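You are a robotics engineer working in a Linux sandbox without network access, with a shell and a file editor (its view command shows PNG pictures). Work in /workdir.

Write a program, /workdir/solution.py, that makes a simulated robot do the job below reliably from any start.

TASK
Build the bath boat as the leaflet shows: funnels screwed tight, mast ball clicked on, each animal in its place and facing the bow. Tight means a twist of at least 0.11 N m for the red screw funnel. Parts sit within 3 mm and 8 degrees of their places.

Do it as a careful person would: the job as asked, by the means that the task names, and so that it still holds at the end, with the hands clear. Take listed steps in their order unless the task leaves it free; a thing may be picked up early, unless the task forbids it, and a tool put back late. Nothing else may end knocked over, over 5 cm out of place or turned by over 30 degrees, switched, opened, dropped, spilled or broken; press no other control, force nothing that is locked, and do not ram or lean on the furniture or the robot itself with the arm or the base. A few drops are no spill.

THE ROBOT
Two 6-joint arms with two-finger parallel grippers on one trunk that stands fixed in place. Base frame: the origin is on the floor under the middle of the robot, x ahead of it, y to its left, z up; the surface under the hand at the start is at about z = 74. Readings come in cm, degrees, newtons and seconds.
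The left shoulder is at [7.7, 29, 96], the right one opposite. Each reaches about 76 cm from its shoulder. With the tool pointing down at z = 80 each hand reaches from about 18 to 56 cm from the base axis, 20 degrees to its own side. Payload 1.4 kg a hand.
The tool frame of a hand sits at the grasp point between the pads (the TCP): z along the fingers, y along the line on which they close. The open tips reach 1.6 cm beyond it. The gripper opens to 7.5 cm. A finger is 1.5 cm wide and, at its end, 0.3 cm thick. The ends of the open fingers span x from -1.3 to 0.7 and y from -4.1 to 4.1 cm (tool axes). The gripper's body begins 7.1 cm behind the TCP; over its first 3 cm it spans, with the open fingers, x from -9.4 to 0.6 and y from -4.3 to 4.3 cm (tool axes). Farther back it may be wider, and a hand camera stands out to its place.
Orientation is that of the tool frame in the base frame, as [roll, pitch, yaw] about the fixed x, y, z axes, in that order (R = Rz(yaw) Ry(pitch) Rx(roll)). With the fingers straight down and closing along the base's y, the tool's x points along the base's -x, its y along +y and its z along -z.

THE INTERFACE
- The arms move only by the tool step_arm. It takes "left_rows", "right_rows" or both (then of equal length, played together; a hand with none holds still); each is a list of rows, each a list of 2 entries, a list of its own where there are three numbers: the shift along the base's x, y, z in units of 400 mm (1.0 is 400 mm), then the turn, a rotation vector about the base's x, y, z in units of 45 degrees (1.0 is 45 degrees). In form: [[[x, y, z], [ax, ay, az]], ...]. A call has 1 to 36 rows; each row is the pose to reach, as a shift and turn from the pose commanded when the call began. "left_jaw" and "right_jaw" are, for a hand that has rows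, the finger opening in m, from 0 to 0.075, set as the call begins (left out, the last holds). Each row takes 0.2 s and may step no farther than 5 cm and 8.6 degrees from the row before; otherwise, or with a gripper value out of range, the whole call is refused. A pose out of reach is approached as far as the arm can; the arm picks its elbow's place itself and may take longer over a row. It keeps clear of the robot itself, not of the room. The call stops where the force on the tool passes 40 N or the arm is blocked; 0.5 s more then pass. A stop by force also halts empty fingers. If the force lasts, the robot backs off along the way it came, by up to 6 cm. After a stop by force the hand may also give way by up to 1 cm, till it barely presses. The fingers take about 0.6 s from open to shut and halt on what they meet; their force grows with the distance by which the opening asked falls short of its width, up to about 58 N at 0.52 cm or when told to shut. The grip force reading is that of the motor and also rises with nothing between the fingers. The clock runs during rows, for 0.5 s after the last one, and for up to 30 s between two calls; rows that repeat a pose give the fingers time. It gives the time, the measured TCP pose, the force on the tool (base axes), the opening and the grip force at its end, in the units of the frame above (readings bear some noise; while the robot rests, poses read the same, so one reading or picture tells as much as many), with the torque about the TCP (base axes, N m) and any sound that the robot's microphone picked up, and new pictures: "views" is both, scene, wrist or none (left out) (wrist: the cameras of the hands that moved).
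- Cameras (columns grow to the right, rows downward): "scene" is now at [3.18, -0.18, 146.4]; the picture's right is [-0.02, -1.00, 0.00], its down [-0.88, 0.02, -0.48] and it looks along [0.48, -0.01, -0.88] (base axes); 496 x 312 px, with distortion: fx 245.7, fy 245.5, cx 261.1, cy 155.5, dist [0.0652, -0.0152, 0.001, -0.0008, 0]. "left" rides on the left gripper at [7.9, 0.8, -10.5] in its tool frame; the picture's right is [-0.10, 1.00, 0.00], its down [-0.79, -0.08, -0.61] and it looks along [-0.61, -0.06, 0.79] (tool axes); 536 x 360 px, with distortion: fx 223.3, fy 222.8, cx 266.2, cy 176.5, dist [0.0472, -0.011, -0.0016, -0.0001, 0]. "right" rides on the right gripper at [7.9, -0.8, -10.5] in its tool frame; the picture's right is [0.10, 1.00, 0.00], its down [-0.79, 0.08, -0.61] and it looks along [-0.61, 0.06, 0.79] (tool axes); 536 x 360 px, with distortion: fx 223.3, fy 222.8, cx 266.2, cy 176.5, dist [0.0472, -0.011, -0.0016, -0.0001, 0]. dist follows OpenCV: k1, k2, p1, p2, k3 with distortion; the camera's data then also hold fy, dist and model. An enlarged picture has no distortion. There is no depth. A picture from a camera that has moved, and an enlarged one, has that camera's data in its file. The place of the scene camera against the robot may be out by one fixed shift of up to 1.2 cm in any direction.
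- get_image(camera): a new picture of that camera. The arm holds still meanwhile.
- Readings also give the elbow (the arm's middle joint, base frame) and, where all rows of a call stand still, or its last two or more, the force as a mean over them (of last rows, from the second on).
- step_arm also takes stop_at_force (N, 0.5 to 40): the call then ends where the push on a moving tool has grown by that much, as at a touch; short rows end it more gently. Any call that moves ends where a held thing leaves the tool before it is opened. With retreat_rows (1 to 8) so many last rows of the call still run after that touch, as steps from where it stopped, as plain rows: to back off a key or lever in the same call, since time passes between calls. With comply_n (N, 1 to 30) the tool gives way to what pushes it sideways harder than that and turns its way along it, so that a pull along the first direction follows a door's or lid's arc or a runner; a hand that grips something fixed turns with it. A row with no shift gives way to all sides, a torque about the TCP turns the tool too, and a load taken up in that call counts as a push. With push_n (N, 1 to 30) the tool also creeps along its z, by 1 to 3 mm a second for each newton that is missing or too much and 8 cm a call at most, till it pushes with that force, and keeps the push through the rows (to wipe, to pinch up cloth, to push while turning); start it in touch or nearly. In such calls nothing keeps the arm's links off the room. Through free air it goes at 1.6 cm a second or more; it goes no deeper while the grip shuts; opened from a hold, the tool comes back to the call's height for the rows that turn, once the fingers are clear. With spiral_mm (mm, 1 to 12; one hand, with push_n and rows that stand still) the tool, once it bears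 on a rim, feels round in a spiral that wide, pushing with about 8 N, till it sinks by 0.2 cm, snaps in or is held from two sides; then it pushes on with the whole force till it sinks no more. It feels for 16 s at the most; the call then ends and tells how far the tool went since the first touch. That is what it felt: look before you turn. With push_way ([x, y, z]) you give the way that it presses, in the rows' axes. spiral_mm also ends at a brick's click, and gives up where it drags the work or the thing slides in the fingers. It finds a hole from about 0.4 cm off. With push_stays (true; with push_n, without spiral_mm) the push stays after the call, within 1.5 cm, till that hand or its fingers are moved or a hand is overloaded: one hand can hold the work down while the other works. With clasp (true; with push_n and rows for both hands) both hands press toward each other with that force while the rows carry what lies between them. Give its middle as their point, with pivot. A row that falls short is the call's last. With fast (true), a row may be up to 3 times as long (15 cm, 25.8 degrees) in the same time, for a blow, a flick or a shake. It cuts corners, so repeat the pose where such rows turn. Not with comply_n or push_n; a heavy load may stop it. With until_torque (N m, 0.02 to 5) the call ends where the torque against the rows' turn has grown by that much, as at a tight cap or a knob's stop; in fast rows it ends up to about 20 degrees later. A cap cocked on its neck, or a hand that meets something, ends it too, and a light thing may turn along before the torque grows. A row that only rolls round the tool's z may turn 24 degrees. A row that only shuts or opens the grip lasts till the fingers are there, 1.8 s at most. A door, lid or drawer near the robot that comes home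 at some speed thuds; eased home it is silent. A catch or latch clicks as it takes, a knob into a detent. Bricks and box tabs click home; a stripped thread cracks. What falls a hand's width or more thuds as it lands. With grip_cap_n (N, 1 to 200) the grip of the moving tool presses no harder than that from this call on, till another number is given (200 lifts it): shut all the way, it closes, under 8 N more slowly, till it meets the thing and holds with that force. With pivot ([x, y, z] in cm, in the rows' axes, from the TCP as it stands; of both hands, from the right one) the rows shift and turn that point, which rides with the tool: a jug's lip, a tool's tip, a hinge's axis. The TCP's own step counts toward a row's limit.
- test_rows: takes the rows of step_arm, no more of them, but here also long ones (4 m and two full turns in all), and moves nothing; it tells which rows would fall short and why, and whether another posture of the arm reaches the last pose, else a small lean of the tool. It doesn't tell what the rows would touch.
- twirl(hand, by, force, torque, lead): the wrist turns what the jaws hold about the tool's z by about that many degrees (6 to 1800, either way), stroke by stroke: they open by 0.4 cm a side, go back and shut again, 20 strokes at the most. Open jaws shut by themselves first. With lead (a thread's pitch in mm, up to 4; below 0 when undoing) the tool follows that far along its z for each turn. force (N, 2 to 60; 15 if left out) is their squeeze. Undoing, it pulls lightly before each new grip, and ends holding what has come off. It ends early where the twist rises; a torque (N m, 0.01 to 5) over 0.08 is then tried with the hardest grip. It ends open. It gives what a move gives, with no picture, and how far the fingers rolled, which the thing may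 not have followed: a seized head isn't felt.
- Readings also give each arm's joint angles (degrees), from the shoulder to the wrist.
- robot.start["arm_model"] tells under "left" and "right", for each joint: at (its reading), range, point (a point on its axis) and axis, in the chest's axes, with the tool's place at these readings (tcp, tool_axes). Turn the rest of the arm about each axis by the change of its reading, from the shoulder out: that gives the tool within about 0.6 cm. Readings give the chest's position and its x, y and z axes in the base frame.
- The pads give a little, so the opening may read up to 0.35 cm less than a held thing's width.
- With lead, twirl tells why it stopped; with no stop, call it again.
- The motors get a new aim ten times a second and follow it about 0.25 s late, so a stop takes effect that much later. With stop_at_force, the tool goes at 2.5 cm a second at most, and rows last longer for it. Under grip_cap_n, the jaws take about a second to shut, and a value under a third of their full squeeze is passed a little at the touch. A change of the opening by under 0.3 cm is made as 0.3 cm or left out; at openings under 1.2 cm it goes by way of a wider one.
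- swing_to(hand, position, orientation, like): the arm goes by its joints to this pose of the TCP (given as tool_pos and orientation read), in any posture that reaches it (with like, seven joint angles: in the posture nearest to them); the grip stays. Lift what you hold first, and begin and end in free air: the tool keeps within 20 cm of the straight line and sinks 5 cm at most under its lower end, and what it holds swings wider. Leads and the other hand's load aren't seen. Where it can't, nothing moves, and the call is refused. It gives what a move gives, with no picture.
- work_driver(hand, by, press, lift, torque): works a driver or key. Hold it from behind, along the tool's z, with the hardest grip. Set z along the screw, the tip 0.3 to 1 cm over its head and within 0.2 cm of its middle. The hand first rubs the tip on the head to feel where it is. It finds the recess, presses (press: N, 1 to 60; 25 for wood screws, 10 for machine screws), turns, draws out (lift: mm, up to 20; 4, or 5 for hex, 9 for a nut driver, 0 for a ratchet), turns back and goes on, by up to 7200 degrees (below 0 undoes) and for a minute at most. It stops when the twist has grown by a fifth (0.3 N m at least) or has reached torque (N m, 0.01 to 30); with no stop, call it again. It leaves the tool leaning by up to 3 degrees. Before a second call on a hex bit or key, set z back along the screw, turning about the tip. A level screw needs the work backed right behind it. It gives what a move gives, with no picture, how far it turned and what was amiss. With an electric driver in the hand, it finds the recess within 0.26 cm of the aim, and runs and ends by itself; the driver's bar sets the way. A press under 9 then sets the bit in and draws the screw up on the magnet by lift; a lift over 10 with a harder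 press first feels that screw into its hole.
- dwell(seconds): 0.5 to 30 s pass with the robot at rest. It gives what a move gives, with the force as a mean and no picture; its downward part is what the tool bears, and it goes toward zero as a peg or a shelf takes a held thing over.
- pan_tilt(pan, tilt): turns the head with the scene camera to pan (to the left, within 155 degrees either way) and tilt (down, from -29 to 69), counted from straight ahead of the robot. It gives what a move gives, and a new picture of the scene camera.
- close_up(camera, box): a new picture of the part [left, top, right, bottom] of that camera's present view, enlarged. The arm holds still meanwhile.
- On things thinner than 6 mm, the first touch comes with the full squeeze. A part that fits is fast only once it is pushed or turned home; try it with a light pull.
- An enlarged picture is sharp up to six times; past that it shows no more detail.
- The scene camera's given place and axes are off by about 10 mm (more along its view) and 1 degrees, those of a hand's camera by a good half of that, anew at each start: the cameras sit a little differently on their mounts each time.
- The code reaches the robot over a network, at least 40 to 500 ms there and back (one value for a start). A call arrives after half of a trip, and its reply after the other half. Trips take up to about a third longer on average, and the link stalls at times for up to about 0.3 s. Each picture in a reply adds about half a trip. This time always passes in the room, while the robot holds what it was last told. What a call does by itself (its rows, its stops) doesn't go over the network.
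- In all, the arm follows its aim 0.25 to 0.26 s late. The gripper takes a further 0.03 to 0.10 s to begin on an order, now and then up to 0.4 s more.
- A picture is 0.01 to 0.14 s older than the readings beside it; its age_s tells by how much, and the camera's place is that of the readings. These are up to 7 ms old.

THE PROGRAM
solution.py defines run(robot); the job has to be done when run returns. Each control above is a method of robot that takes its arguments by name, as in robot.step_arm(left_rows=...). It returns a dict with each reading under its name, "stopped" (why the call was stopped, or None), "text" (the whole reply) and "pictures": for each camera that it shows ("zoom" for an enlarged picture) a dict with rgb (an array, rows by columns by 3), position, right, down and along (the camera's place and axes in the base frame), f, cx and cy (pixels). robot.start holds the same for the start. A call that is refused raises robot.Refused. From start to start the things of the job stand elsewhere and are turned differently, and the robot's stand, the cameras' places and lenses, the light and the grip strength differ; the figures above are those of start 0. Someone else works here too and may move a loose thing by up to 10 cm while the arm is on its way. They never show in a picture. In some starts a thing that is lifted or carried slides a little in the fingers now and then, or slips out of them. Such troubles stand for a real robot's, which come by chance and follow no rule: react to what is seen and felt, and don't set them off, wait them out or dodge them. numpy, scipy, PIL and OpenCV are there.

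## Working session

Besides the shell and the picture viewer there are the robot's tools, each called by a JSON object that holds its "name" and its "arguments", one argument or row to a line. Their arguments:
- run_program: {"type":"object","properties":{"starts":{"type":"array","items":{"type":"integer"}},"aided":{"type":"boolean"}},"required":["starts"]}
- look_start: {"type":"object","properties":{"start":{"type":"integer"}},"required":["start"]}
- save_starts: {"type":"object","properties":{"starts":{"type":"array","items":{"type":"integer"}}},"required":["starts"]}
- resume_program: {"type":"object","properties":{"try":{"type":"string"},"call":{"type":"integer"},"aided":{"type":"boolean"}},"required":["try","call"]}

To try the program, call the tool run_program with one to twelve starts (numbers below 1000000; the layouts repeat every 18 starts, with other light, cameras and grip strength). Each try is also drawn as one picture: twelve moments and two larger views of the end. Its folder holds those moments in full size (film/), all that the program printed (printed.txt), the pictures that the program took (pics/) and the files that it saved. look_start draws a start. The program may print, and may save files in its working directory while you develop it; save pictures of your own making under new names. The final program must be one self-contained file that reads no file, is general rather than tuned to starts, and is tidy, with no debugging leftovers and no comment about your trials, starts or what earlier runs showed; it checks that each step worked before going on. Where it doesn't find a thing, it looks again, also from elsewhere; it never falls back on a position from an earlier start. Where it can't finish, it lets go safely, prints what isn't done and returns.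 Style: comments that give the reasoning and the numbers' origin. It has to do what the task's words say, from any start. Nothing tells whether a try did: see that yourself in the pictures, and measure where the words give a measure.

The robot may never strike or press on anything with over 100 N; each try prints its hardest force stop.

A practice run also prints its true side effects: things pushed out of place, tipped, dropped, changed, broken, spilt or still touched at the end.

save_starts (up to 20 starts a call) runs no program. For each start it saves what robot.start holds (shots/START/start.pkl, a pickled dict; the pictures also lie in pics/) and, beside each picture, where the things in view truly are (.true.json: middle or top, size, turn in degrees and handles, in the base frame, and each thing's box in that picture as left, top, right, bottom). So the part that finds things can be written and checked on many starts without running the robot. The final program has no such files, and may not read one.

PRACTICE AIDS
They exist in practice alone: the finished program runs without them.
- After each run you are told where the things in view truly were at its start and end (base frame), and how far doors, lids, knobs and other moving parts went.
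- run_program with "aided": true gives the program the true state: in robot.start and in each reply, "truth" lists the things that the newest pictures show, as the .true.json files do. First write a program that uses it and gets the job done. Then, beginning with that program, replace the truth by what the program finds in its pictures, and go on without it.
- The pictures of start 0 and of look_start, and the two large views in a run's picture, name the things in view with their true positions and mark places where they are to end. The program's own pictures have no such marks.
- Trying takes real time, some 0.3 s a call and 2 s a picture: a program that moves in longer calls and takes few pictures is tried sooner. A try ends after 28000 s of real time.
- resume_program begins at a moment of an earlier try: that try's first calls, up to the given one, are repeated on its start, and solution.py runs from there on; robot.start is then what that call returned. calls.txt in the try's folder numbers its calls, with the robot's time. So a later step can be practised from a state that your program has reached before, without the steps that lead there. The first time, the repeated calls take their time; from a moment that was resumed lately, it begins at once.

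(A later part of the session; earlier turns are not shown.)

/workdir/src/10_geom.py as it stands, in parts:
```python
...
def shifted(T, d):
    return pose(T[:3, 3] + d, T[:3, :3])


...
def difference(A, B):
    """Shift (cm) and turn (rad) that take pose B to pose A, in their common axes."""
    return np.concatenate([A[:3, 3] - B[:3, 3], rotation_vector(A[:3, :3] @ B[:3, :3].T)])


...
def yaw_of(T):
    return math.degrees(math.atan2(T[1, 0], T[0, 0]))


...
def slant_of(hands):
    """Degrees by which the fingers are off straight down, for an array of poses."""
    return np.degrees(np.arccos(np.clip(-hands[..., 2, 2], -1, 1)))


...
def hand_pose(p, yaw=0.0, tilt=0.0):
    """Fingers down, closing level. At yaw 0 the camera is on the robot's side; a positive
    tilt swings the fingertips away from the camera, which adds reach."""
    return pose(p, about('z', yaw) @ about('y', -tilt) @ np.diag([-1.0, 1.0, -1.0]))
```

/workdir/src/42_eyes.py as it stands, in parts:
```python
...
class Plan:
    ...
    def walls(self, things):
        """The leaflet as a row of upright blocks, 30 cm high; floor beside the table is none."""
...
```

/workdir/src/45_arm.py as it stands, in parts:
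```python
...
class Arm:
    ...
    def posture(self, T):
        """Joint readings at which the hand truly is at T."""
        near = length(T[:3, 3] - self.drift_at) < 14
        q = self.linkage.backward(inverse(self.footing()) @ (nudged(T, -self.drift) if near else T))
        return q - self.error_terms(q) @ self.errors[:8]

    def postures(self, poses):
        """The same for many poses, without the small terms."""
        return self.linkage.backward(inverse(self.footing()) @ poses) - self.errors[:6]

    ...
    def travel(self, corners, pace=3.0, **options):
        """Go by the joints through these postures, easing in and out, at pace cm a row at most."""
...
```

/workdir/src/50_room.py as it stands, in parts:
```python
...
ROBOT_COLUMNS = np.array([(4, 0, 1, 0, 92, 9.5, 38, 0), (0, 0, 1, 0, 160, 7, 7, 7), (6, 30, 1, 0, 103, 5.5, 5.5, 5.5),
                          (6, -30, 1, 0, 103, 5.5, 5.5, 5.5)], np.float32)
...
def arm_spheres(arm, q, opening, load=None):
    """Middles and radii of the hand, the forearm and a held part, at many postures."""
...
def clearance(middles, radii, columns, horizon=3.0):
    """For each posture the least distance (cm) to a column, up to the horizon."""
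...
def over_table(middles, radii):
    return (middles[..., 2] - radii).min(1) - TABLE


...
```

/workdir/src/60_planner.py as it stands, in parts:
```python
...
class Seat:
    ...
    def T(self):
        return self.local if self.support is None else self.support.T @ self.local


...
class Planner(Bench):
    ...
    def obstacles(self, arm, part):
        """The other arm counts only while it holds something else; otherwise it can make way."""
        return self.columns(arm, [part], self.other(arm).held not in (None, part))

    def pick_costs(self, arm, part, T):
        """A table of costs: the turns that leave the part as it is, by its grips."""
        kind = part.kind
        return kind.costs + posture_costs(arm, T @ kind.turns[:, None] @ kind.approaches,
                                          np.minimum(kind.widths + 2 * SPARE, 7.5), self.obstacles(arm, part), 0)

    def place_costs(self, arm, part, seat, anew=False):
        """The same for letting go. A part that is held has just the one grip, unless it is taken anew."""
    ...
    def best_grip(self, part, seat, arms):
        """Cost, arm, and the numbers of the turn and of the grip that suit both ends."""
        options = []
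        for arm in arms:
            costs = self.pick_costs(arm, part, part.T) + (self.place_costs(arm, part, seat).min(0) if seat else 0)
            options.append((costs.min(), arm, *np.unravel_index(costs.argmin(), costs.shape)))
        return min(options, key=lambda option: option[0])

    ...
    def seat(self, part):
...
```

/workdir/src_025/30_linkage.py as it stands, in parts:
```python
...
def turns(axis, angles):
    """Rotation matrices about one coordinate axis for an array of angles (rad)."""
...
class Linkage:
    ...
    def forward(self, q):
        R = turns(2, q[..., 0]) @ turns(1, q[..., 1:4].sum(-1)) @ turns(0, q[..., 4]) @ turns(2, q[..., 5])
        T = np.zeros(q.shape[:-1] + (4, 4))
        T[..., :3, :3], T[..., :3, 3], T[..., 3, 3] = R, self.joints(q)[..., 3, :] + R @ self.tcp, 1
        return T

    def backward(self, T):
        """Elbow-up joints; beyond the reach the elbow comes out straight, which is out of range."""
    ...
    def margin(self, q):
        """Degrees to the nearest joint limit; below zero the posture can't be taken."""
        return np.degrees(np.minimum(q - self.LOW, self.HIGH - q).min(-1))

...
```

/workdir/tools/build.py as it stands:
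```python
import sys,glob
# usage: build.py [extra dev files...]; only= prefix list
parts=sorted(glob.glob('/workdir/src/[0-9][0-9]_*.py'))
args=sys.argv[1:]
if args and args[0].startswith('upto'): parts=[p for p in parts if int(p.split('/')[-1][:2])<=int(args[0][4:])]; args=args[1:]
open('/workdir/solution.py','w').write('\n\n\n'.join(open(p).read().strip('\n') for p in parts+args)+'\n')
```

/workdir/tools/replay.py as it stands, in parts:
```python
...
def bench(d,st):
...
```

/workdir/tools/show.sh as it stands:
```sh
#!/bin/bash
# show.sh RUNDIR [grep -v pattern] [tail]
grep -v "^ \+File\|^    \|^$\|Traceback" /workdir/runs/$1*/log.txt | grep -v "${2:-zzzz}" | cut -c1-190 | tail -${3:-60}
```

View /workdir/runs/029_start23/film.png

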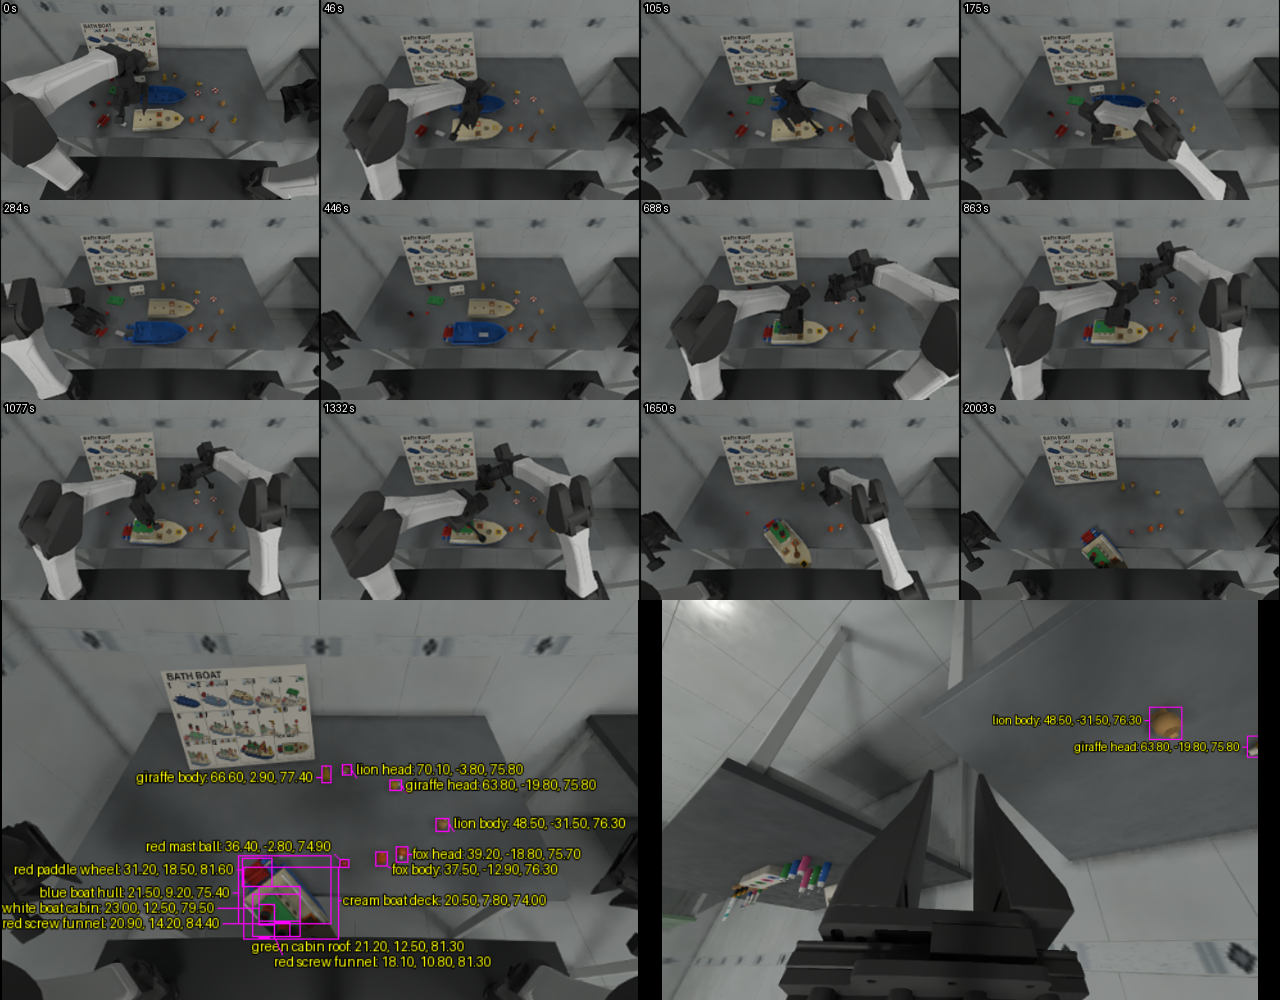

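```bash
cd /workdir && tools/show.sh 029_start36 "attempt\|load" 2000 | awk '$1>=1147 && $1<=1231' | grep -v " try " | cut -c1-175 | head -16;  tools/show.sh 029_start36 "attempt\|load" 2000 | awk '$1>=1147 && $1<=1231' | grep  " try " | cut -c1-175 | head -4; echo; tools/show.sh 029_start29 "attempt\|load" 2000 | awk '$1>=990 && $1<=1030' | cut -c1-175
```

```text
1147 2014 grip lion body left 5.48 tilt 22.01 miss [-0.05  0.12  0.18] width 2.80 2.64 [ -31.   62.   51.   60.   25. -113.]
1154 2036 observer right -2.96 [ 15.  -5. 103.  59. -28. -51.]
1160 2044 measure lion body [-0.17 -0.27  1.5 ] 1.24 -0.33 ['0.44', '0.84', '0.00'] drift [-0.07  0.07 -0.15] [ 0.    0.03 -0.  ]
1165 2050 measure lion body [-0.13  0.44  1.73] 3.01 -4.57 ['0.42', '0.79', '0.00'] drift [-0.04  0.07 -0.14] [-0.03  0.04 -0.03]
1170 2056 measure lion body [-0.05 -0.1   1.7 ] 1.05 0.06 ['0.37', '0.83', '0.00'] drift [-0.03  0.04 -0.08] [-0.02  0.01 -0.05]
1175 2061 measure lion body [0.09 0.12 0.89] 1.40 -0.02 ['0.46', '0.76', '0.00'] drift [-0.03  0.03 -0.07] [-0.02  0.01 -0.07]
1180 2067 measure lion body [-0.06 -0.05  0.92] 0.67 0.13 ['0.48', '0.77', '0.00'] drift [-0.03  0.03 -0.07] [-0.04  0.02 -0.09]
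1185 2073 measure lion body [0.2  0.16 0.86] 1.07 -0.13 ['0.48', '0.78', '0.00'] drift [-0.02  0.04 -0.08] [-0.05  0.02 -0.1 ]
1190 2079 measure lion body [0.07 0.04 0.89] 0.75 -0.16 ['0.44', '0.78', '0.00'] drift [-0.03  0.03 -0.08] [-0.05  0.01 -0.12]
1195 2084 measure lion body [-0.07  0.08  0.86] 0.28 -0.01 ['0.43', '0.76', '0.00'] drift [-0.02  0.03 -0.07] [-0.05  0.   -0.13]
1200 2090 measure lion body [0.04 0.11 0.88] 1.14 0.05 ['0.45', '0.77', '0.00'] drift [-0.05  0.03 -0.1 ] [-0.06  0.01 -0.15]
1205 2096 measure lion body [-0.22  0.03  0.91] 0.56 -0.13 ['0.45', '0.78', '0.00'] drift [-0.04  0.03 -0.08] [-0.06 -0.01 -0.16]
1210 2102 measure lion body [-0.16 -0.12  0.94] 0.96 0.09 ['0.43', '0.78', '0.00'] drift [-0.03  0.05 -0.08] [-0.07 -0.02 -0.17]
1215 2108 measure lion body [ 0.2  -0.04  0.94] 0.73 -0.21 ['0.46', '0.79', '0.00'] drift [-0.12 -0.03 -0.06] [-0.04 -0.   -0.18]
1220 2114 measure lion body [-0.13  0.11  0.86] 0.55 0.16 ['0.41', '0.77', '0.00'] drift [-0.04  0.04 -0.07] [-0.07 -0.02 -0.18]
1225 2120 measure lion body [-0.12 -0.14  0.94] 0.60 0.27 ['0.43', '0.79', '0.00'] drift [-0.03  0.05 -0.06] [-0.07 -0.02 -0.19]
1171 2061 try lion body 0 [0.08 0.1  0.88] 0.92 0.09 entry 1.00 aside [0. 0.] [0. 0.]
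1176 2067 try lion body 1 [-0.05 -0.06  0.93] 0.46 0.06 entry 1.00 aside [-0.03 -0.04] [-0.  0.]
1181 2073 try lion body 2 [0.17 0.14 0.9 ] 0.86 -0.07 entry 1.00 aside [-0.01 -0.02] [ 0. -0.]
1186 2079 try lion body 3 [0.03 0.05 0.88] 0.43 -0.22 entry 1.00 aside [-0.07 -0.07] [0.02 0.02]

 990 1649 grip lion body right 8.32 tilt 0.01 miss [-0.02  0.   -0.03] width 0.85 0.67 [-19.  32.  93.  52.  -0. -31.]
 996 1661 observer left -3.61 [-36. -19. 124.  34.  -3.  -6.]
1002 1667 measure lion body [0.04 0.15 1.85] 0.46 0.29 ['0.69', '0.76', '0.76'] drift [ 0.01 -0.06 -0.12] [-0.05 -0.04 -0.01]
1007 1671 measure lion body [-0.06  0.08  1.8 ] 0.16 -0.09 ['0.71', '0.74', '0.82'] drift [ 0.06 -0.03 -0.04] [-0.06 -0.05 -0.04]
1008 1675 try lion body 0 [0.06 0.08 1.27] 0.54 -0.38 entry 1.00 aside [0. 0.] [0. 0.]
1012 1675 measure lion body [0.2  0.09 1.29] 1.30 -0.68 ['0.69', '0.72', '0.85'] drift [ 0.09 -0.09 -0.01] [-0.07 -0.05 -0.05]
1013 1679 try lion body 1 [ 0.03 -0.14  1.11] 0.13 -0.10 entry 1.00 aside [-0.06 -0.03] [-0.  0.]
1017 1679 measure lion body [ 0.01 -0.18  1.08] 0.45 0.00 ['0.68', '0.73', '0.77'] drift [ 0.13 -0.09 -0.02] [-0.06 -0.04 -0.04]
1018 1682 try lion body 2 [-0.03 -0.16  1.06] 0.16 0.19 entry 1.00 aside [-0.06  0.03] [ 0. -0.]
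1022 1682 measure lion body [-0.07 -0.18  1.09] 0.36 0.25 ['0.69', '0.73', '0.82'] drift [ 0.15 -0.07  0.01] [-0.05 -0.04 -0.06]
1023 1686 try lion body 3 [0.1  0.01 1.16] 0.26 -0.04 entry 1.00 aside [-0.04  0.08] [0.02 0.02]
1027 1686 measure lion body [0.15 0.02 1.19] 0.46 -0.02 ['0.74', '0.72', '0.81'] drift [ 0.17 -0.12  0.03] [-0.06 -0.03 -0.08]
1028 1689 try lion body 4 [0.1  0.03 1.23] 0.47 -0.42 entry 1.00 aside [-0.08  0.08] [-0.04 -0.01]
```

```bash
cd /workdir && cat tools/v.py; ls runs/029_start36/fits | grep "^11[6-9]" | head -20 | tr '\n' ' '; python tools/v.py runs/029_start36 1180_measure; cp pics/a.png pics/b.png; python tools/v.py runs/029_start29 1017_measure; grep -n "def body_shape" -A16 src/25_shapes.py; grep -n "^SOCKET\|^MAST_X\|^POSTS\|^PEG\|^DECK_TOP" src/*.py
```

```text
# v.py RUN name1 name2 ... : stack overlay pictures into pics/a.png
import cv2,numpy as np,glob,sys
d=glob.glob('/workdir/runs/%s*'%sys.argv[1])[0] if '/' not in sys.argv[1] else sys.argv[1]
ims=[cv2.imread(sorted(glob.glob(f'{d}/fits/*{n}*')+glob.glob(f'{d}/pics/{n}*.png')+glob.glob(f'{d}/film/{n}*.png'))[-1]) for n in sys.argv[2:]]
rows=[[]]
for i in ims:
    if sum(x.shape[1] for x in rows[-1])+i.shape[1]>2200: rows.append([])
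    rows[-1].append(i)
rows=[np.hstack([np.pad(x,((0,max(y.shape[0] for y in r)-x.shape[0]),(0,0),(0,0))) for x in r]) for r in rows if r]
w=max(r.shape[1] for r in rows)
cv2.imwrite('/workdir/pics/a.png',np.vstack([np.pad(r,((0,0),(0,w-r.shape[1]),(0,0))) for r in rows]))
1160_attempt0.34.jpg 1160_attempt0.37.jpg 1160_attempt0.39.jpg 1160_attempt0.42.jpg 1160_attempt0.43.jpg 1160_attempt0.52.jpg 1160_measure.jpg 1165_attempt0.28.jpg 1165_attempt0.38.jpg 1165_attempt0.45.jpg 1165_attempt0.46.jpg 1165_attempt0.47.jpg 1165_attempt0.53.jpg 1165_attempt0.54.jpg 1165_measure.jpg 1170_attempt0.34.jpg 1170_attempt0.40.jpg 1170_attempt0.42.jpg 1170_attempt0.48.jpg 1170_attempt0.52.jpg 129:def body_shape(animal):
130-    profile = [(1.20, 1.00), (1.40, 1.40), (1.40, 2.80), (0.90, 3.80)]
131-    if animal == 'giraffe':
132-        profile.append((0.75, profile[-1][1] + 2.2))
133-    plinth, peg, tip, neck = 1.80, 0.80, 0.66, profile[-1][1]
134-    s = Shape().prism(rectangle(plinth, plinth), 0, profile[0][1], FUR[animal]).lathe(profile, FUR[animal])
135-    return s.loft([level(rectangle(peg, peg), neck), level(rectangle(peg, peg), neck + 0.80),
136-                   level(rectangle(tip, tip), neck + PEG)], FUR[animal])
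137-
138-
139-def head_shape(animal):
140-    fur = FUR[animal]
141-    s = Shape().lathe([(0.97, 0), (1.28, 0.34), (1.35, 0.48), (1.42, 1.16), (1.30, 1.88), (0.95, 2.32),
142-                       (0.62, 2.57), (0, 2.70)], fur, creases=False)
143-    tip, snout, nose = {'fox': (0.24, 2.29, 2.40), 'giraffe': (0.51, 2.19, 2.20), 'lion': (0.51, 1.70, 1.69)}[animal]
144-    s.lathe([(0.64, 1.31), (tip, snout)], 'white', pose((0, 0, 0.98), FORWARD), 20, False)
145-    s.ball((nose, 0, 1.07), 0.21, 'black')
src/25_shapes.py:6:POSTS = (-10.2, -4.8)                                   # x of the hull's two posts
src/25_shapes.py:7:SOCKETS = {'fox': (0.1, 2.8), 'lion': (0.1, -2.8), 'giraffe': (9.7, 0.0)}
src/25_shapes.py:9:MAST_X = 4.8
src/25_shapes.py:10:DECK_TOP, SOCKET_DEPTH, PEG = 1.40, 1.0, 0.90            # PEG: height of a body's square neck peg
```

View /workdir/pics/b.png

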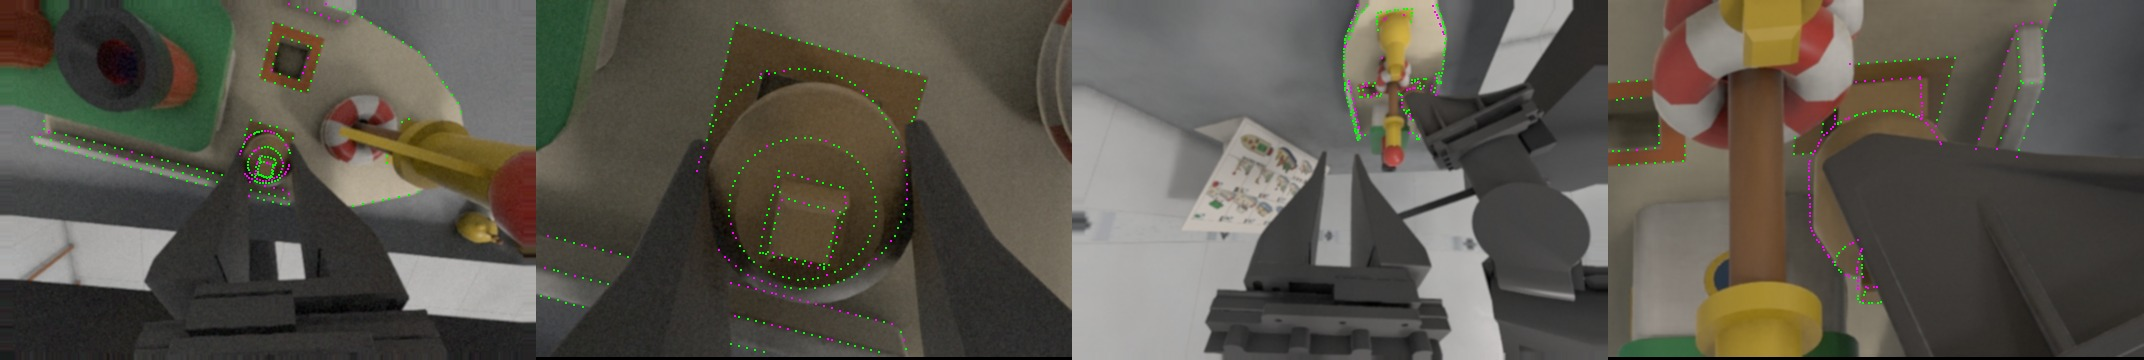

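View /workdir/pics/a.png

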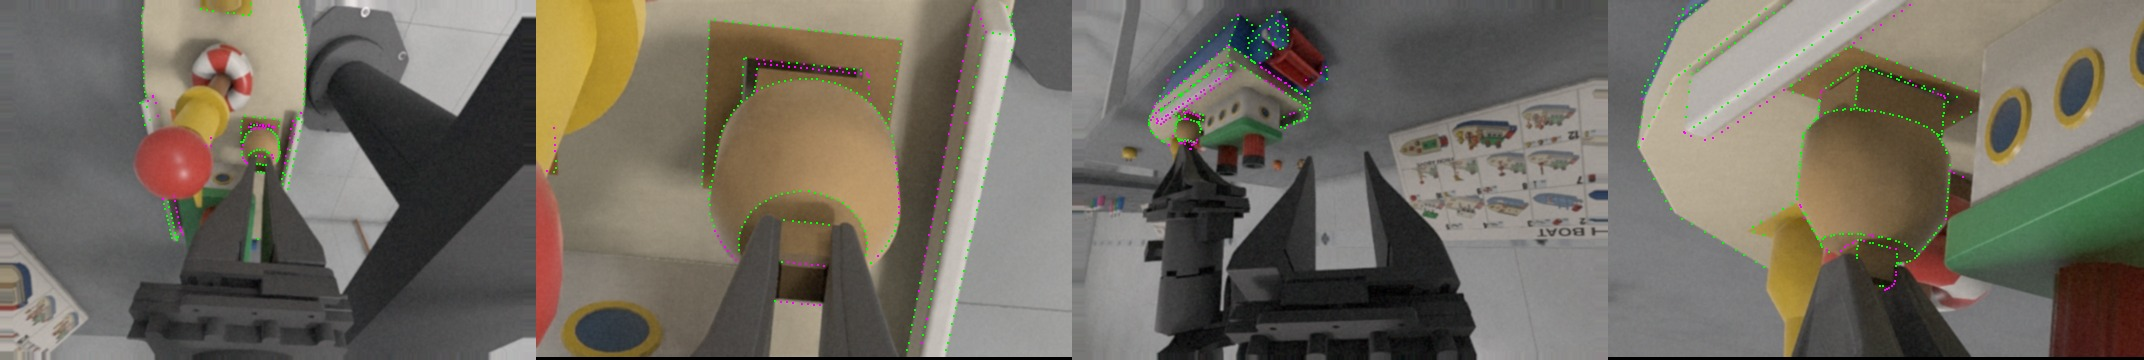

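```bash
cd /workdir && tools/show.sh 029_start36 "zzz" 3000 | awk '$1>=1143 && $1<=1166' | cut -c1-150; python tools/v.py runs/029_start36 1150_attempt 1160_measure 2>&1 | tail -1; ls runs/029_start36/fits | grep "^115"
```

```text
1143 2005 refind lion body 0.91 [-0.02  0.    0.  ] [-0.   0.   1.2] 0.02
1147 2014 grip lion body left 5.48 tilt 22.01 miss [-0.05  0.12  0.18] width 2.80 2.64 [ -31.   62.   51.   60.   25. -113.]
1150 2016 attempt lion body 0.58 [-0.03 -0.01  0.07] [0.1 0.2 0.7]
1150 2016 attempt lion body 0.56 [-0.11 -0.02  0.26] [-0.1  0.5  0.9]
1150 2016 attempt lion body 0.57 [-0.19 -0.02  0.48] [-0.8  1.1  1.7]
1150 2016 attempt lion body 0.52 [-0.12 -0.02  0.69] [ 0.3  6.2 -1.3]
1150 2016 attempt lion body 0.61 [-0.73 -0.22  0.23] [  2.8 -14.2   5.1]
1150 2016 attempt lion body 0.43 [-0.05 -0.01  0.58] [ 0.   7.1 -1.5]
1150 2016 attempt lion body 0.62 [-1.51  0.03  0.27] [ -0.1 -31.7  -2.2]
1150 2016 attempt lion body 0.55 [-0.18 -0.02  0.4 ] [  4.6   0.4 -11.2]
1150 2016 attempt lion body 0.53 [-0.16  0.02  0.33] [-5.2  0.1 11.2]
1150 2016 load lion body 0.58 [-0.03 -0.01  0.07] [0.1 0.2 0.7]
1154 2036 observer right -2.96 [ 15.  -5. 103.  59. -28. -51.]
1160 2044 attempt lion body 0.42 [-0.01 -0.05  0.09] [0.2 0.  0.5]
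1160 2044 attempt lion body 0.42 [ 0.04 -0.15  0.14] [1.9 0.4 1.2]
1160 2044 attempt lion body 0.42 [ 0.03 -0.17  0.15] [2.1 0.5 1.3]
1160 2044 attempt lion body 0.43 [-0.01 -0.07  0.08] [0.8 0.5 0.5]
1160 2044 attempt lion body 0.42 [-0.24 -0.3   0.01] [ 9.3 -8.  -7.7]
1160 2044 attempt lion body 0.37 [ 1.08 -0.15  0.28] [ 1.  24.3  2. ]
1160 2044 attempt lion body 0.34 [-0.62 -0.15 -0.4 ] [  3.6 -23.8  -0.6]
1160 2044 attempt lion body 0.52 [ 0.04 -0.22  0.18] [ 5.6 -0.6 -5.6]
1160 2044 attempt lion body 0.39 [ 0.07 -0.04  0.18] [-2.2  1.   6. ]
1160 2044 load lion body 0.42 [-0.01 -0.05  0.09] [0.2 0.  0.5]
1160 2044 measure lion body [-0.17 -0.27  1.5 ] 1.24 -0.33 ['0.44', '0.84', '0.00'] drift [-0.07  0.07 -0.15] [ 0.    0.03 -0.  ]
1165 2050 attempt lion body 0.38 [ 0. -0. -0.] [ 0.   0.  -0.1]
1165 2050 attempt lion body 0.46 [ 0.19 -0.18  0.15] [2.5 2.  0.9]
1165 2050 attempt lion body 0.53 [ 0.16 -0.1   0.14] [0.3 0.7 3. ]
1165 2050 attempt lion body 0.47 [ 0.44 -0.13  0.22] [-0.6  8.4  6.6]
1165 2050 attempt lion body 0.46 [-0.2  -0.27 -0.09] [ 9.8 -9.2 -8.5]
1165 2050 attempt lion body 0.28 [ 0.67 -0.33  0.26] [ 6.9 15.5 -4.8]
1165 2050 attempt lion body 0.38 [-0.57 -0.09 -0.44] [  3.7 -22.7  -3.5]
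1165 2050 attempt lion body 0.54 [ 0.11 -0.24  0.12] [ 4.3 -0.5 -0.7]
1165 2050 attempt lion body 0.45 [ 0.22 -0.11  0.18] [-1.8  2.7  7.8]
1165 2050 load lion body 0.53 [ 0.16 -0.1   0.14] [0.3 0.7 3. ]
1165 2050 measure lion body [-0.13  0.44  1.73] 3.01 -4.57 ['0.42', '0.79', '0.00'] drift [-0.04  0.07 -0.14] [-0.03  0.04 -0.03]
1150_attempt0.43.jpg
1150_attempt0.52.jpg
1150_attempt0.53.jpg
1150_attempt0.55.jpg
1150_attempt0.56.jpg
1150_attempt0.57.jpg
1150_attempt0.58.jpg
1150_attempt0.61.jpg
1150_attempt0.62.jpg
```

```bash
cd /workdir && cat tools/t15.py; cat tools/lib.py; cat src/50_room.py; grep -h "REPLY" runs/029_start36/log.txt | cut -c1-220 | head -4; tools/show.sh 029_start36 "attempt" 3000 | awk '$1>=1366 && $1<=1395' | grep -v REPLY | cut -c1-200
```

```text
from lib import *
import lib
lib.trace=lambda *a:0
class R: pass
ORDER=['wheel','ballast','deck','cabin','roof','funnel','funnel','mast','buoy','buoy','pennant','ball']+[a+' body' for a in('giraffe','fox','lion')]+[a+' head' for a in('giraffe','fox','lion')]
for n in map(int,sys.argv[1:] or range(18)):
    R.start=pickle.load(open(f'shots/{n}/start.pkl','rb')); B=Planner(R); t0=time.time()
    if n==0: print({k:len(v.grips) for k,v in B.kinds.items()})
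    for k,T in map(true_pose,truth(n)):
        p=next((p for p in B.parts if p.name==k and not p.known),None)
        if p: p.local=T; p.known=True
    for a in B.arms: a.q=a.target=a.linkage.backward(hand_pose((22,46*a.sign,98),45*a.sign,15)); a.update_frames()
    B.first_seen=[B.deck.T]; B.front=min(p.points()[:,0].min() for p in B.parts if p.known); site=B.building_site(); out=['site %s %.0f'%(site.T[:2,3].round(),yaw_of(site.T))]
    def tr(p,seat,arms):
        c,arm,*_=B.best_grip(p,seat,arms)
        if c>8:
            c2,stop=B.stopover(p,seat); out.append('%s %.0f stop %.0f'%(p.name,c,c2))
    c,arm,t,k=B.best_grip(B.deck,None,B.arms[1:]); arm.held=B.deck; B.deck.parent=arm.hand; B.deck.local=inverse(B.deck.kind.grips[k]); arm.opening=.4
    B.deck.known=False; tr(B.hull,site,B.arms[:1]); B.hull.local=site.T; B.hull.done=True; B.deck.known=True
    c,stop=B.stopover(B.deck,B.seat(B.deck)); out.append('deck aside %.1f %s %.0f'%(c,stop.T[:2,3].round(),yaw_of(stop.T)) if stop else 'NO DECK PLACE'); arm.held=None; B.deck.parent=None; B.deck.local=stop.T
    for k in ORDER[1:]:
        p=next(p for p in B.parts if p.name==k and not p.done); seat=B.seat(p)
        if p.known: tr(p,seat,B.arms)
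        p.local=seat.local; p.parent=seat.support; p.known=p.done=True
    print(n,'; '.join(out),'%.0fs'%(time.time()-t0))
import sys,pickle,json,time,glob,os
os.environ.setdefault('OPENBLAS_NUM_THREADS','1')
sys.path.insert(0,'/workdir/tools')
from sheet import sheet
for f in sorted(glob.glob('/workdir/src/[0-9][0-9]_*.py')): exec(compile(open(f).read(),f,'exec'))
np.set_printoptions(precision=2,suppress=True,linewidth=170)
def read(r,s):
    a,b,c=r[s+'_orientation']; return pose(r[s+'_tool_pos'],about('z',c)@about('y',b)@about('x',a))
def truth(n):
    th={}
    for c in ['scene','left','right']:
        for t in json.load(open(f'/workdir/shots/{n}/pics/000_{c}.true.json'))['things']: th[(t['name'],tuple(t['centre']))]=t
    return list(th.values())
NAMES={'blue boat hull':'hull','steel ballast bar':'ballast','red paddle wheel':'wheel','cream boat deck':'deck','white boat cabin':'cabin','green cabin roof':'roof','brown boat mast':'mast','striped lifebuoy':'buoy','yellow pennant':'pennant','red screw funnel':'funnel','red mast ball':'ball'}
OFFS={'hull':-2.25,'pennant':-1.4,'fox head':.5,'giraffe head':.4,'lion head':.15}
def true_pose(t):
    n=NAMES.get(t['name'],t['name']); return n,upright(t['centre'][0],t['centre'][1],74,t['yaw'])@pose((-OFFS.get(n,0),0,0))
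def draw(pic,outlines,zoom=1,gamma=.7):
    im=(255*(np.clip(pic.rgb,0,255)/255)**gamma).astype(np.uint8)
    if zoom!=1: im=cv2.resize(im,None,fx=zoom,fy=zoom,interpolation=cv2.INTER_CUBIC)
    for o in outlines:
        if o.picture is not pic: continue
        px=pic.project(apply(o.thing.T,o.points)); r=o.residuals()[0]; ok=(abs(r)<2.5*o.tolerance())&(o.weight>.2)
        for (u,v),k in zip((px+.5)*zoom,ok):
            u,v=int(u),int(v); im[max(v-(zoom>1),0):v+1,max(u-(zoom>1),0):u+1]=(0,255,0) if k else (255,0,255)
    return im
# --------------------------------------------------------------------------
# Keeping clear. The arm is a set of spheres. Everything else is a set of columns that rise
# from the table, so a pose that is clear can also be left straight upward.
# A column is a row of x, y, cos and sin of its yaw, top, half length, half width, corner radius.
# --------------------------------------------------------------------------

# The robot's own crossbar, its neck and the feet of its arms.
ROBOT_COLUMNS = np.array([(4, 0, 1, 0, 92, 9.5, 38, 0), (0, 0, 1, 0, 160, 7, 7, 7), (6, 30, 1, 0, 103, 5.5, 5.5, 5.5),
                          (6, -30, 1, 0, 103, 5.5, 5.5, 5.5)], np.float32)
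# The robot stops its arms up to 6 cm before these spheres would meet, so they get that much more.
BERTH = 4.0


def hand_spheres():
    """Rows of x, y, z, radius and finger (1, -1, or 0 for the rest), with the fingers shut.
    The body's and the camera's spheres are half a centimetre oversize."""
    rows = []
    for z, count in ((1.42, 2), (0.9, 3), (0.3, 3), (-0.5, 3), (-1.4, 4), (-2.5, 4), (-3.9, 4), (-5.6, 4)):
        back, front, inner, outer = [np.interp(z, FINGER[:, 0], column) for column in FINGER.T[1:]]
        thick = max((outer - inner) / 2, 0.16)
        for x, r in zip(np.linspace(front - thick, back + 0.2, count), np.linspace(thick, 0.2, count)):
            rows += [(x, side * (inner + r), z, r, side) for side in (1, -1)]
    rows += [(x, y, -8.7, 2.0, 0) for x in (-7.9, -5.5, -3.2, -0.9) for y in (-3.2, -1.1, 1.1, 3.2)]
    rows += [(-4.4, 0, z, r, 0) for z, r in ((-13, 3.9), (-18, 4.5), (-24, 5))]
    rows += [(x, 0, z, 1.5, 0) for x, z in ((1, -12.7), (3.3, -12.2), (5.6, -11.7))]
    rows += [(8.3, y, -12, 1.8, 0) for y in (0.9, -0.9)] + [(7.6, 0, -10.6, 1, 0)]
    return np.array(rows, np.float32)


HAND = hand_spheres()


def part_columns(part):
    T = part.T
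    if lean_of(T) > 15:
        points = part.points()
        middle = (points.min(0) + points.max(0)) / 2
        r = np.linalg.norm(points[:, :2] - middle[:2], axis=1).max()
        return np.array([(middle[0], middle[1], 1, 0, points[:, 2].max(), r, r, r)], np.float32)
    blocks = part.kind.blocks
    tops = apply(T, blocks[:, [0, 1, 3]])
    return np.column_stack([tops[:, :2], np.tile(unit(T[:2, 0]), (len(blocks), 1)), tops[:, 2],
                            blocks[:, 4:]]).astype(np.float32)


def hand_middles(T, opening):
    """The middles of the hand's spheres at many poses: poses x spheres x 3."""
    local = HAND[:, :3] + np.zeros((len(T), 1, 3))
    local[..., 1] += np.reshape(opening, (-1, 1)) * HAND[:, 4] / 2
    return local @ T[:, :3, :3].transpose(0, 2, 1) + T[:, None, :3, 3]


def arm_spheres(arm, q, opening, load=None):
    """Middles and radii of the hand, the forearm and a held part, at many postures."""
    true = q + arm.errors[:6]
    T, joints = arm.footing() @ arm.linkage.forward(true), apply(arm.footing(), arm.linkage.joints(true))
    forearm = joints[:, 2:3] + np.array([0.25, 0.5, 0.75])[:, None] * (joints[:, 1:2] - joints[:, 2:3])
    middles, radii = [hand_middles(T, opening), forearm], [HAND[:, 3], [5, 5, 5]]
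    if load is not None:
        middles.append(apply(load.local, load.kind.points) @ T[:, :3, :3].transpose(0, 2, 1) + T[:, None, :3, 3])
        radii.append(np.full(len(load.kind.points), 0.1))
    return np.concatenate(middles, 1).astype(np.float32), np.concatenate(radii).astype(np.float32)


def arm_columns(arm, postures, berth=BERTH):
    """The other arm as an obstacle, in all of these postures."""
    middles, radii = arm_spheres(arm, np.array(postures), arm.opening)
    radii[0] = 3   # stands for the fingers
    large = radii > 1.4
    middles, r = middles[:, large].reshape(-1, 3), np.tile(radii[large] + berth, len(postures))
    return np.column_stack([middles[:, :2], r * 0 + 1, r * 0, middles[:, 2] + r, r, r, r]).astype(np.float32)


def clearance(middles, radii, columns, horizon=3.0):
    """For each posture the least distance (cm) to a column, up to the horizon."""
    least = np.full(len(middles), horizon, np.float32)
    low, high = (middles - radii[:, None]).min(0), (middles + radii[:, None]).max(0)
    for x, y, c, s, top, long, wide, corner in columns:
        extent = math.hypot(long, wide) + horizon
        near = np.flatnonzero((low[:, 0] < x + extent) & (high[:, 0] > x - extent) & (low[:, 1] < y + extent)
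                              & (high[:, 1] > y - extent) & (low[:, 2] < top + horizon))
        if len(near):
            dx, dy, dz = (middles[:, near] - np.float32([x, y, top])).transpose(2, 0, 1)
            u, v = np.abs(c * dx + s * dy) - (long - corner), np.abs(c * dy - s * dx) - (wide - corner)
            side = np.hypot(np.maximum(u, 0), np.maximum(v, 0)) + np.minimum(np.maximum(u, v), 0) - corner
            d = np.hypot(np.maximum(side, 0), np.maximum(dz, 0)) + np.minimum(np.maximum(side, dz), 0)
            least = np.minimum(least, (d - radii[near]).min(1))
    return least


def over_table(middles, radii):
    return (middles[..., 2] - radii).min(1) - TABLE


def lifted(arm, q, rise):
    """The posture that much higher; at the edge of the reach it draws in as it rises."""
    linkage = arm.linkage
    poses = np.tile(raised(linkage.forward(q), rise), (100, 1, 1))
    poses[:, :3, 3] -= np.outer(np.arange(100) * 0.15, turns(2, q[0])[:, 0])
    options = linkage.backward(poses)
    bent = options[:, 2] > min(q[2] - 1e-3, math.radians(18))
    return np.clip(options[bent.argmax() if bent.any() else -1], np.minimum(linkage.LOW, q), np.maximum(linkage.HIGH, q))


def route(arm, goal, columns, wanted=2.5):
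    """A way to the goal: up, across by the joints, and down. The lowest way that keeps the
    wanted distance (cm) is taken. Gives the distance that it keeps, and its corners."""

    def room(a, b, n):
        middles, radii = arm_spheres(arm, np.linspace(a, b, n), arm.opening, arm.held)
        return np.minimum(clearance(middles, radii, columns, wanted + 1), over_table(middles, radii))

    def climbs(q):
        """Postures above an end; on the way up nothing may come nearer than it is there."""
        found, least = [(0, q)], min(room(q, q, 1)[0], wanted / 2) - 0.35
        for rise in (2, 4, 7, 10, 13, 16, 20, 24):
            top = lifted(arm, q, rise)
            if room(found[-1][1], top, 4).min() < least:
                break
            found.append((rise, top))
        return found

    ups, downs = climbs(arm.target), climbs(goal)
    best = (-np.inf, None)
    for i, k in sorted(np.ndindex(len(ups), len(downs)), key=lambda pair: ups[pair[0]][0] + downs[pair[1]][0]):
        spare = room(ups[i][1], downs[k][1], 36).min()
        if spare > best[0] + 0.1:
            best = spare, [top for _, top in ups[1:i + 1] + downs[k::-1]]
        if spare >= wanted:
            break
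    return best
 985 1762   REPLY heard: snap
1375 2403   REPLY right hand out of reach, approached as far as the arm can: row 4 (row 4: the arm would meet the robot's body; short by 0.4 cm and 1.0 degrees)
1382 2422   REPLY right hand out of reach, approached as far as the arm can: row 4 (row 4: the arm would meet the robot's body; short by 0.4 cm and 1.0 degrees)
1385 2435   REPLY right hand out of reach, approached as far as the arm can: row 26 (row 26: the arm would meet the robot's body; short by 0.3 cm and 3.0 degrees)
1368 2383 locate giraffe head [0.03 0.02 6.02] y-0.0 l0.3 0.74 hull 0.00 [33.92 -1.8  74.  ] y-97.9 l0.0
1368 2383 confirm giraffe head [0.03 0.02 0.02] 0.29 -0.00 0.74
1369 2390 CHECKPOINT 18 call 1369
1369 2390 ===== 18 lion head
1374 2401 refind lion head 0.75 [-0.2   0.09  0.  ] [ 0.  -0.   0.5] 0.00
1375 2403 TROUBLE the right arm stopped short (out of reach)
1381 2420 refind lion head 0.74 [ 0.01 -0.06  0.  ] [ 0.  -0.  -0.3] 0.01
1382 2422 TROUBLE the right arm stopped short (out of reach)
1385 2435 TROUBLE the right arm stopped short (out of reach)
1391 2451 refind lion head 0.80 [-0.02  0.03  0.  ] [-0.  -0.  -0.1] 0.01
1392 2454 TROUBLE the right arm stopped short (out of reach)
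1393 2454 TROUBLE the right arm stopped short (out of reach)
1394 2455 TROUBLE the right arm stopped short (out of reach)
1395 2456 TROUBLE the right arm stopped short (out of reach)
```

```bash
cd /workdir && cat src/x_meet.py; cat src/30_linkage.py | sed -n 1,200p | grep -n "LOW\|HIGH\|def \|class " ; cat > tools/ck.py <<'EOF'
# B=load('runs/029_start36/ck18.pkl') : bench from a checkpoint, no robot
from replay import *
def load(path):
    path=os.path.join('/workdir',path); st=pickle.load(open(path,'rb')); st['args']=[]; st['kw']={}
    B=bench(os.path.dirname(path),st)[0]; return B
def named(B,n): return [p for p in B.parts if p.name==n and not p.done]
EOF
cat > tools/t30.py <<'EOF'
from ck import *
B=load('runs/029_start36/ck18.pkl'); p=named(B,'lion head')[0]; seat=B.seat(p)
c,arm,t,k=B.best_grip(p,seat,B.arms); T=p.T@p.kind.turns[t]@p.kind.approaches[k]; q=arm.posture(T)
m,r=arm_spheres(arm,q[None],5); print(c,arm.side,np.degrees(q),T[:3,3],clearance(m,r,ROBOT_COLUMNS,20))
B=load('runs/029_start25/ck11.pkl'); p=named(B,'buoy')[0]; print(p.T[:3,3],B.walls[:,[0,1,5,6]])
for arm in B.arms:
    kind=p.kind; poses=p.T@kind.turns[:,None]@kind.approaches; q=arm.postures(poses); mg=arm.linkage.margin(q); sl=slant_of(poses); ok=(mg>1)&(sl<66)
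    print(arm.side,arm.errors[8:11],ok.sum(),np.unique(sl[ok].round()))
    if ok.any():
        m,r=arm_spheres(arm,q[ok],5.15); print(clearance(m,r,B.obstacles(arm,p),1.5),over_table(m,r))
B=load('runs/029_start31/ck05.pkl'); p=named(B,'cabin')[0]; print(p.T[:3,3],yaw_of(p.T)); seat=B.seat(p)
for arm in B.arms: print(arm.side,np.sort(B.pick_costs(arm,p,p.T).ravel())[:5],np.sort(B.place_costs(arm,p,seat).ravel())[:5])
print([(x.name,x.T[:2,3].round()) for x in B.parts if x.T[1,3]>10])
EOF
cd tools; python t30.py
```

```text
import pickle
def trace(*a): pass
def run(robot):
    arms=[Arm(robot,'left'),Arm(robot,'right')]; rnd=np.random.default_rng(int(abs(robot.start['left_tool_pos'][0])*100)); out=[]
    def sample(arm,work):
        while True:
            if work: T=hand_pose((rnd.uniform(26,48),rnd.uniform(-18,14),rnd.uniform(78,100)),rnd.uniform(0,360),rnd.uniform(-10,45))
            else: T=hand_pose((rnd.uniform(20,55),rnd.uniform(-18,18),rnd.uniform(82,108)),rnd.uniform(0,360),rnd.uniform(10,70))
            q=arm.linkage.backward(T)
            if arm.linkage.margin(q)>5 and q[2]<2.15: return q
    def row(arm,q):
        d=difference(arm.linkage.forward(q),arm.aim); return [list(d[:3]/40),list(np.degrees(d[3:])/45)]
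    park=[a.linkage.backward(hand_pose((22,46*a.sign,98),45*a.sign,15)) for a in arms]
    for a,p in zip(arms,park): a.travel([p])
    for n in range(150):
        w=n%2; o=1-w
        qw=sample(arms[w],True); qo=sample(arms[o],False); start=qo.copy(); start[0]+=arms[o].sign*math.radians(28)
        paths={w:list(np.linspace(park[w],qw,5)[1:])+[qw]*32, o:list(np.linspace(park[o],start+np.array([arms[o].sign*.5,0,0,0,0,0]),5)[1:])+list(np.linspace(start,qo,32))}
        try: r=robot.test_rows(left_rows=[row(arms[0],q) for q in paths[0]],right_rows=[row(arms[1],q) for q in paths[1]]); t=r['text']
        except robot.Refused as e: t='REFUSED '+str(e)
        out.append((w,np.array(paths[0]),np.array(paths[1]),t))
    pickle.dump((dict(robot.start),out),open('meet.pkl','wb'))
5:def turns(axis, angles):
14:class Linkage:
19:    LOW = np.radians([-135, -60, 10, -70, -80, -114])
20:    HIGH = np.radians([135, 112, 150, 98, 80, 114])
22:    def __init__(self, model, chest):
31:    def joints(self, q):
39:    def forward(self, q):
45:    def backward(self, T):
59:    def margin(self, q):
61:        return np.degrees(np.minimum(q - self.LOW, self.HIGH - q).min(-1))
63:    def axes(self, q):
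72:    def jacobian(self, q, point=None):
78:    def gravity(self, q):
5.596841331795982 right [ 28.44  11.69 146.8   22.9   19.79 -65.63] [ 23.85 -30.39  76.39] [2.55]
[72.18  4.41 74.  ] [[84.75 12.5  10.5   1.5 ]
 [85.   15.5  10.5   1.5 ]
 [85.25 18.5  10.5   1.5 ]
 [85.5  21.5  10.5   1.5 ]
 [85.75 24.5  10.5   1.5 ]
 [86.   27.5  10.5   1.5 ]
 [86.25 30.5  10.5   1.5 ]
 [86.5  33.5  10.5   1.5 ]
 [86.75 36.5  10.5   1.5 ]
 [87.   39.5  10.5   1.5 ]
 [87.25 42.5  10.5   1.5 ]
 [87.5  45.5  10.5   1.5 ]
 [87.75 48.5  10.5   1.5 ]
 [88.25 51.5  10.5   1.5 ]
 [88.5  54.5  10.5   1.5 ]
 [94.75 57.5  10.5   1.5 ]]
left [-0.21  0.21 -0.04] 0 []
right [ 0.94 -0.32  0.03] 0 []
[77.73  9.69 74.  ] 3.918827098742517
left [inf inf inf inf inf] [0.51 1.05 1.27 2.68 2.85]
right [inf inf inf inf inf] [2.34 2.75 2.93 2.93 2.93]
[('wheel', array([34., 14.])), ('roof', array([40., 53.])), ('funnel', array([64., 49.])), ('ball', array([48., 34.])), ('funnel', array([65., 38.]))]
```

```bash
cd /workdir && cat > src/x_body.py <<'EOF'
import pickle
def trace(*a): pass
def run(robot):
    arms=[Arm(robot,'left'),Arm(robot,'right')]; rnd=np.random.default_rng(int(abs(robot.start['left_tool_pos'][0])*100)); out=[]
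    def row(arm,q):
        d=difference(arm.linkage.forward(q),arm.aim); return [list(d[:3]/40),list(np.degrees(d[3:])/45)]
    park=[a.linkage.backward(hand_pose((22,46*a.sign,98),45*a.sign,15)) for a in arms]
    for a,p in zip(arms,park): a.travel([p])
    for n in range(220):
        w=n%2; arm=arms[w]
        while True:
            T=hand_pose((rnd.uniform(10,24),arm.sign*rnd.uniform(-12,50),rnd.uniform(76,96)),rnd.uniform(0,360),rnd.uniform(-25,50))
            poses=np.array([shifted(T,(d,0,0)) for d in np.linspace(16,0,32)]); q=arm.linkage.backward(poses)
            m,r=arm_spheres(arm,q,7.5); c=clearance(m,r,ROBOT_COLUMNS,20)
            if arm.linkage.margin(q).min()>0 and c[0]>7 and c[-1]<2: break
        path=list(np.linspace(park[w],q[0],5)[1:])+list(q)
        try: t=robot.test_rows(**{arm.side+'_rows':[row(arm,x) for x in path]})['text']
        except robot.Refused as e: t='REFUSED '+str(e)
        out.append((w,np.array(path),t))
    pickle.dump((dict(robot.start),out),open('body.pkl','wb'))
EOF
python tools/build.py src/x_body.py; tools/show.sh 029_start31 "attempt\|measure\|load\| try " 3000 | awk '$1<=292' | grep -i "survey\|cabin\|lost\|inspect" | cut -c1-220; tools/show.sh 029_start22 "attempt" 12
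```

```text
   7    9 survey [('hull', array([49.7, -0.1])), ('deck', array([32.1,  3.6]))] hull 0.41; deck 0.45 MISSING ['wheel', 'ballast', 'cabin', 'roof', 'funnel', 'mast', 'buoy', 'pennant', 'ball'
  35    9 survey [] wheel 0.54; cabin 0.43; roof 0.46; buoy 0.44; fox body 0.68; fox head 0.55; lion body 0.67; lion head 0.59; giraffe head 0.68; buoy 0.41 MISSING []
  95  130 survey []  MISSING []
  95  130 survey []  MISSING []
 191  284 survey []  MISSING ['ballast']
 202  284 survey []  MISSING []
 285  398 ===== 5 cabin
 287  398 TROUBLE the cabin is out of reach
 291  411 TROUBLE the cabin is out of reach
  98  124 ===== 1 hull
 102  133 refind deck 0.83 [-0.2   0.07 -0.  ] [ 0.   0.  -0.1] 0.00
 106  140 grip deck right 0.03 tilt 0.00 miss [0.19 0.08 0.2 ] width 0.45 0.42 [ 59.  58.  52.  65.  -2. -31.]
 109  142 load deck 0.85 [-0.    0.01 -0.04] [-0.3  0.  -0. ]
 114  158 refind hull 0.81 [ 0.29 -0.04  0.  ] [ 0.  0. -0.] 0.01
 118  166 grip hull left 4.81 tilt 50.00 miss [ 0.23 -0.12 -0.04] width 1.00 0.90 [-19.  66.  35.  29.  21.  15.]
 121  168 load hull 0.71 [0.22 0.01 0.07] [-0.3 -0.6  0.1]
 126  182 load hull 0.66 [ 0.01  0.01 -0.06] [0.1 0.1 0.1]
 132  190 confirm hull [-0.1   0.05  0.  ] 0.02 0.66 0.85
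 135  195 load deck 0.83 [-0.   -0.    0.02] [-0.2 -0.  -0.1]
AttributeError: 'NoneType' object has no attribute 'T'
 135  195 end, real 207 s
```

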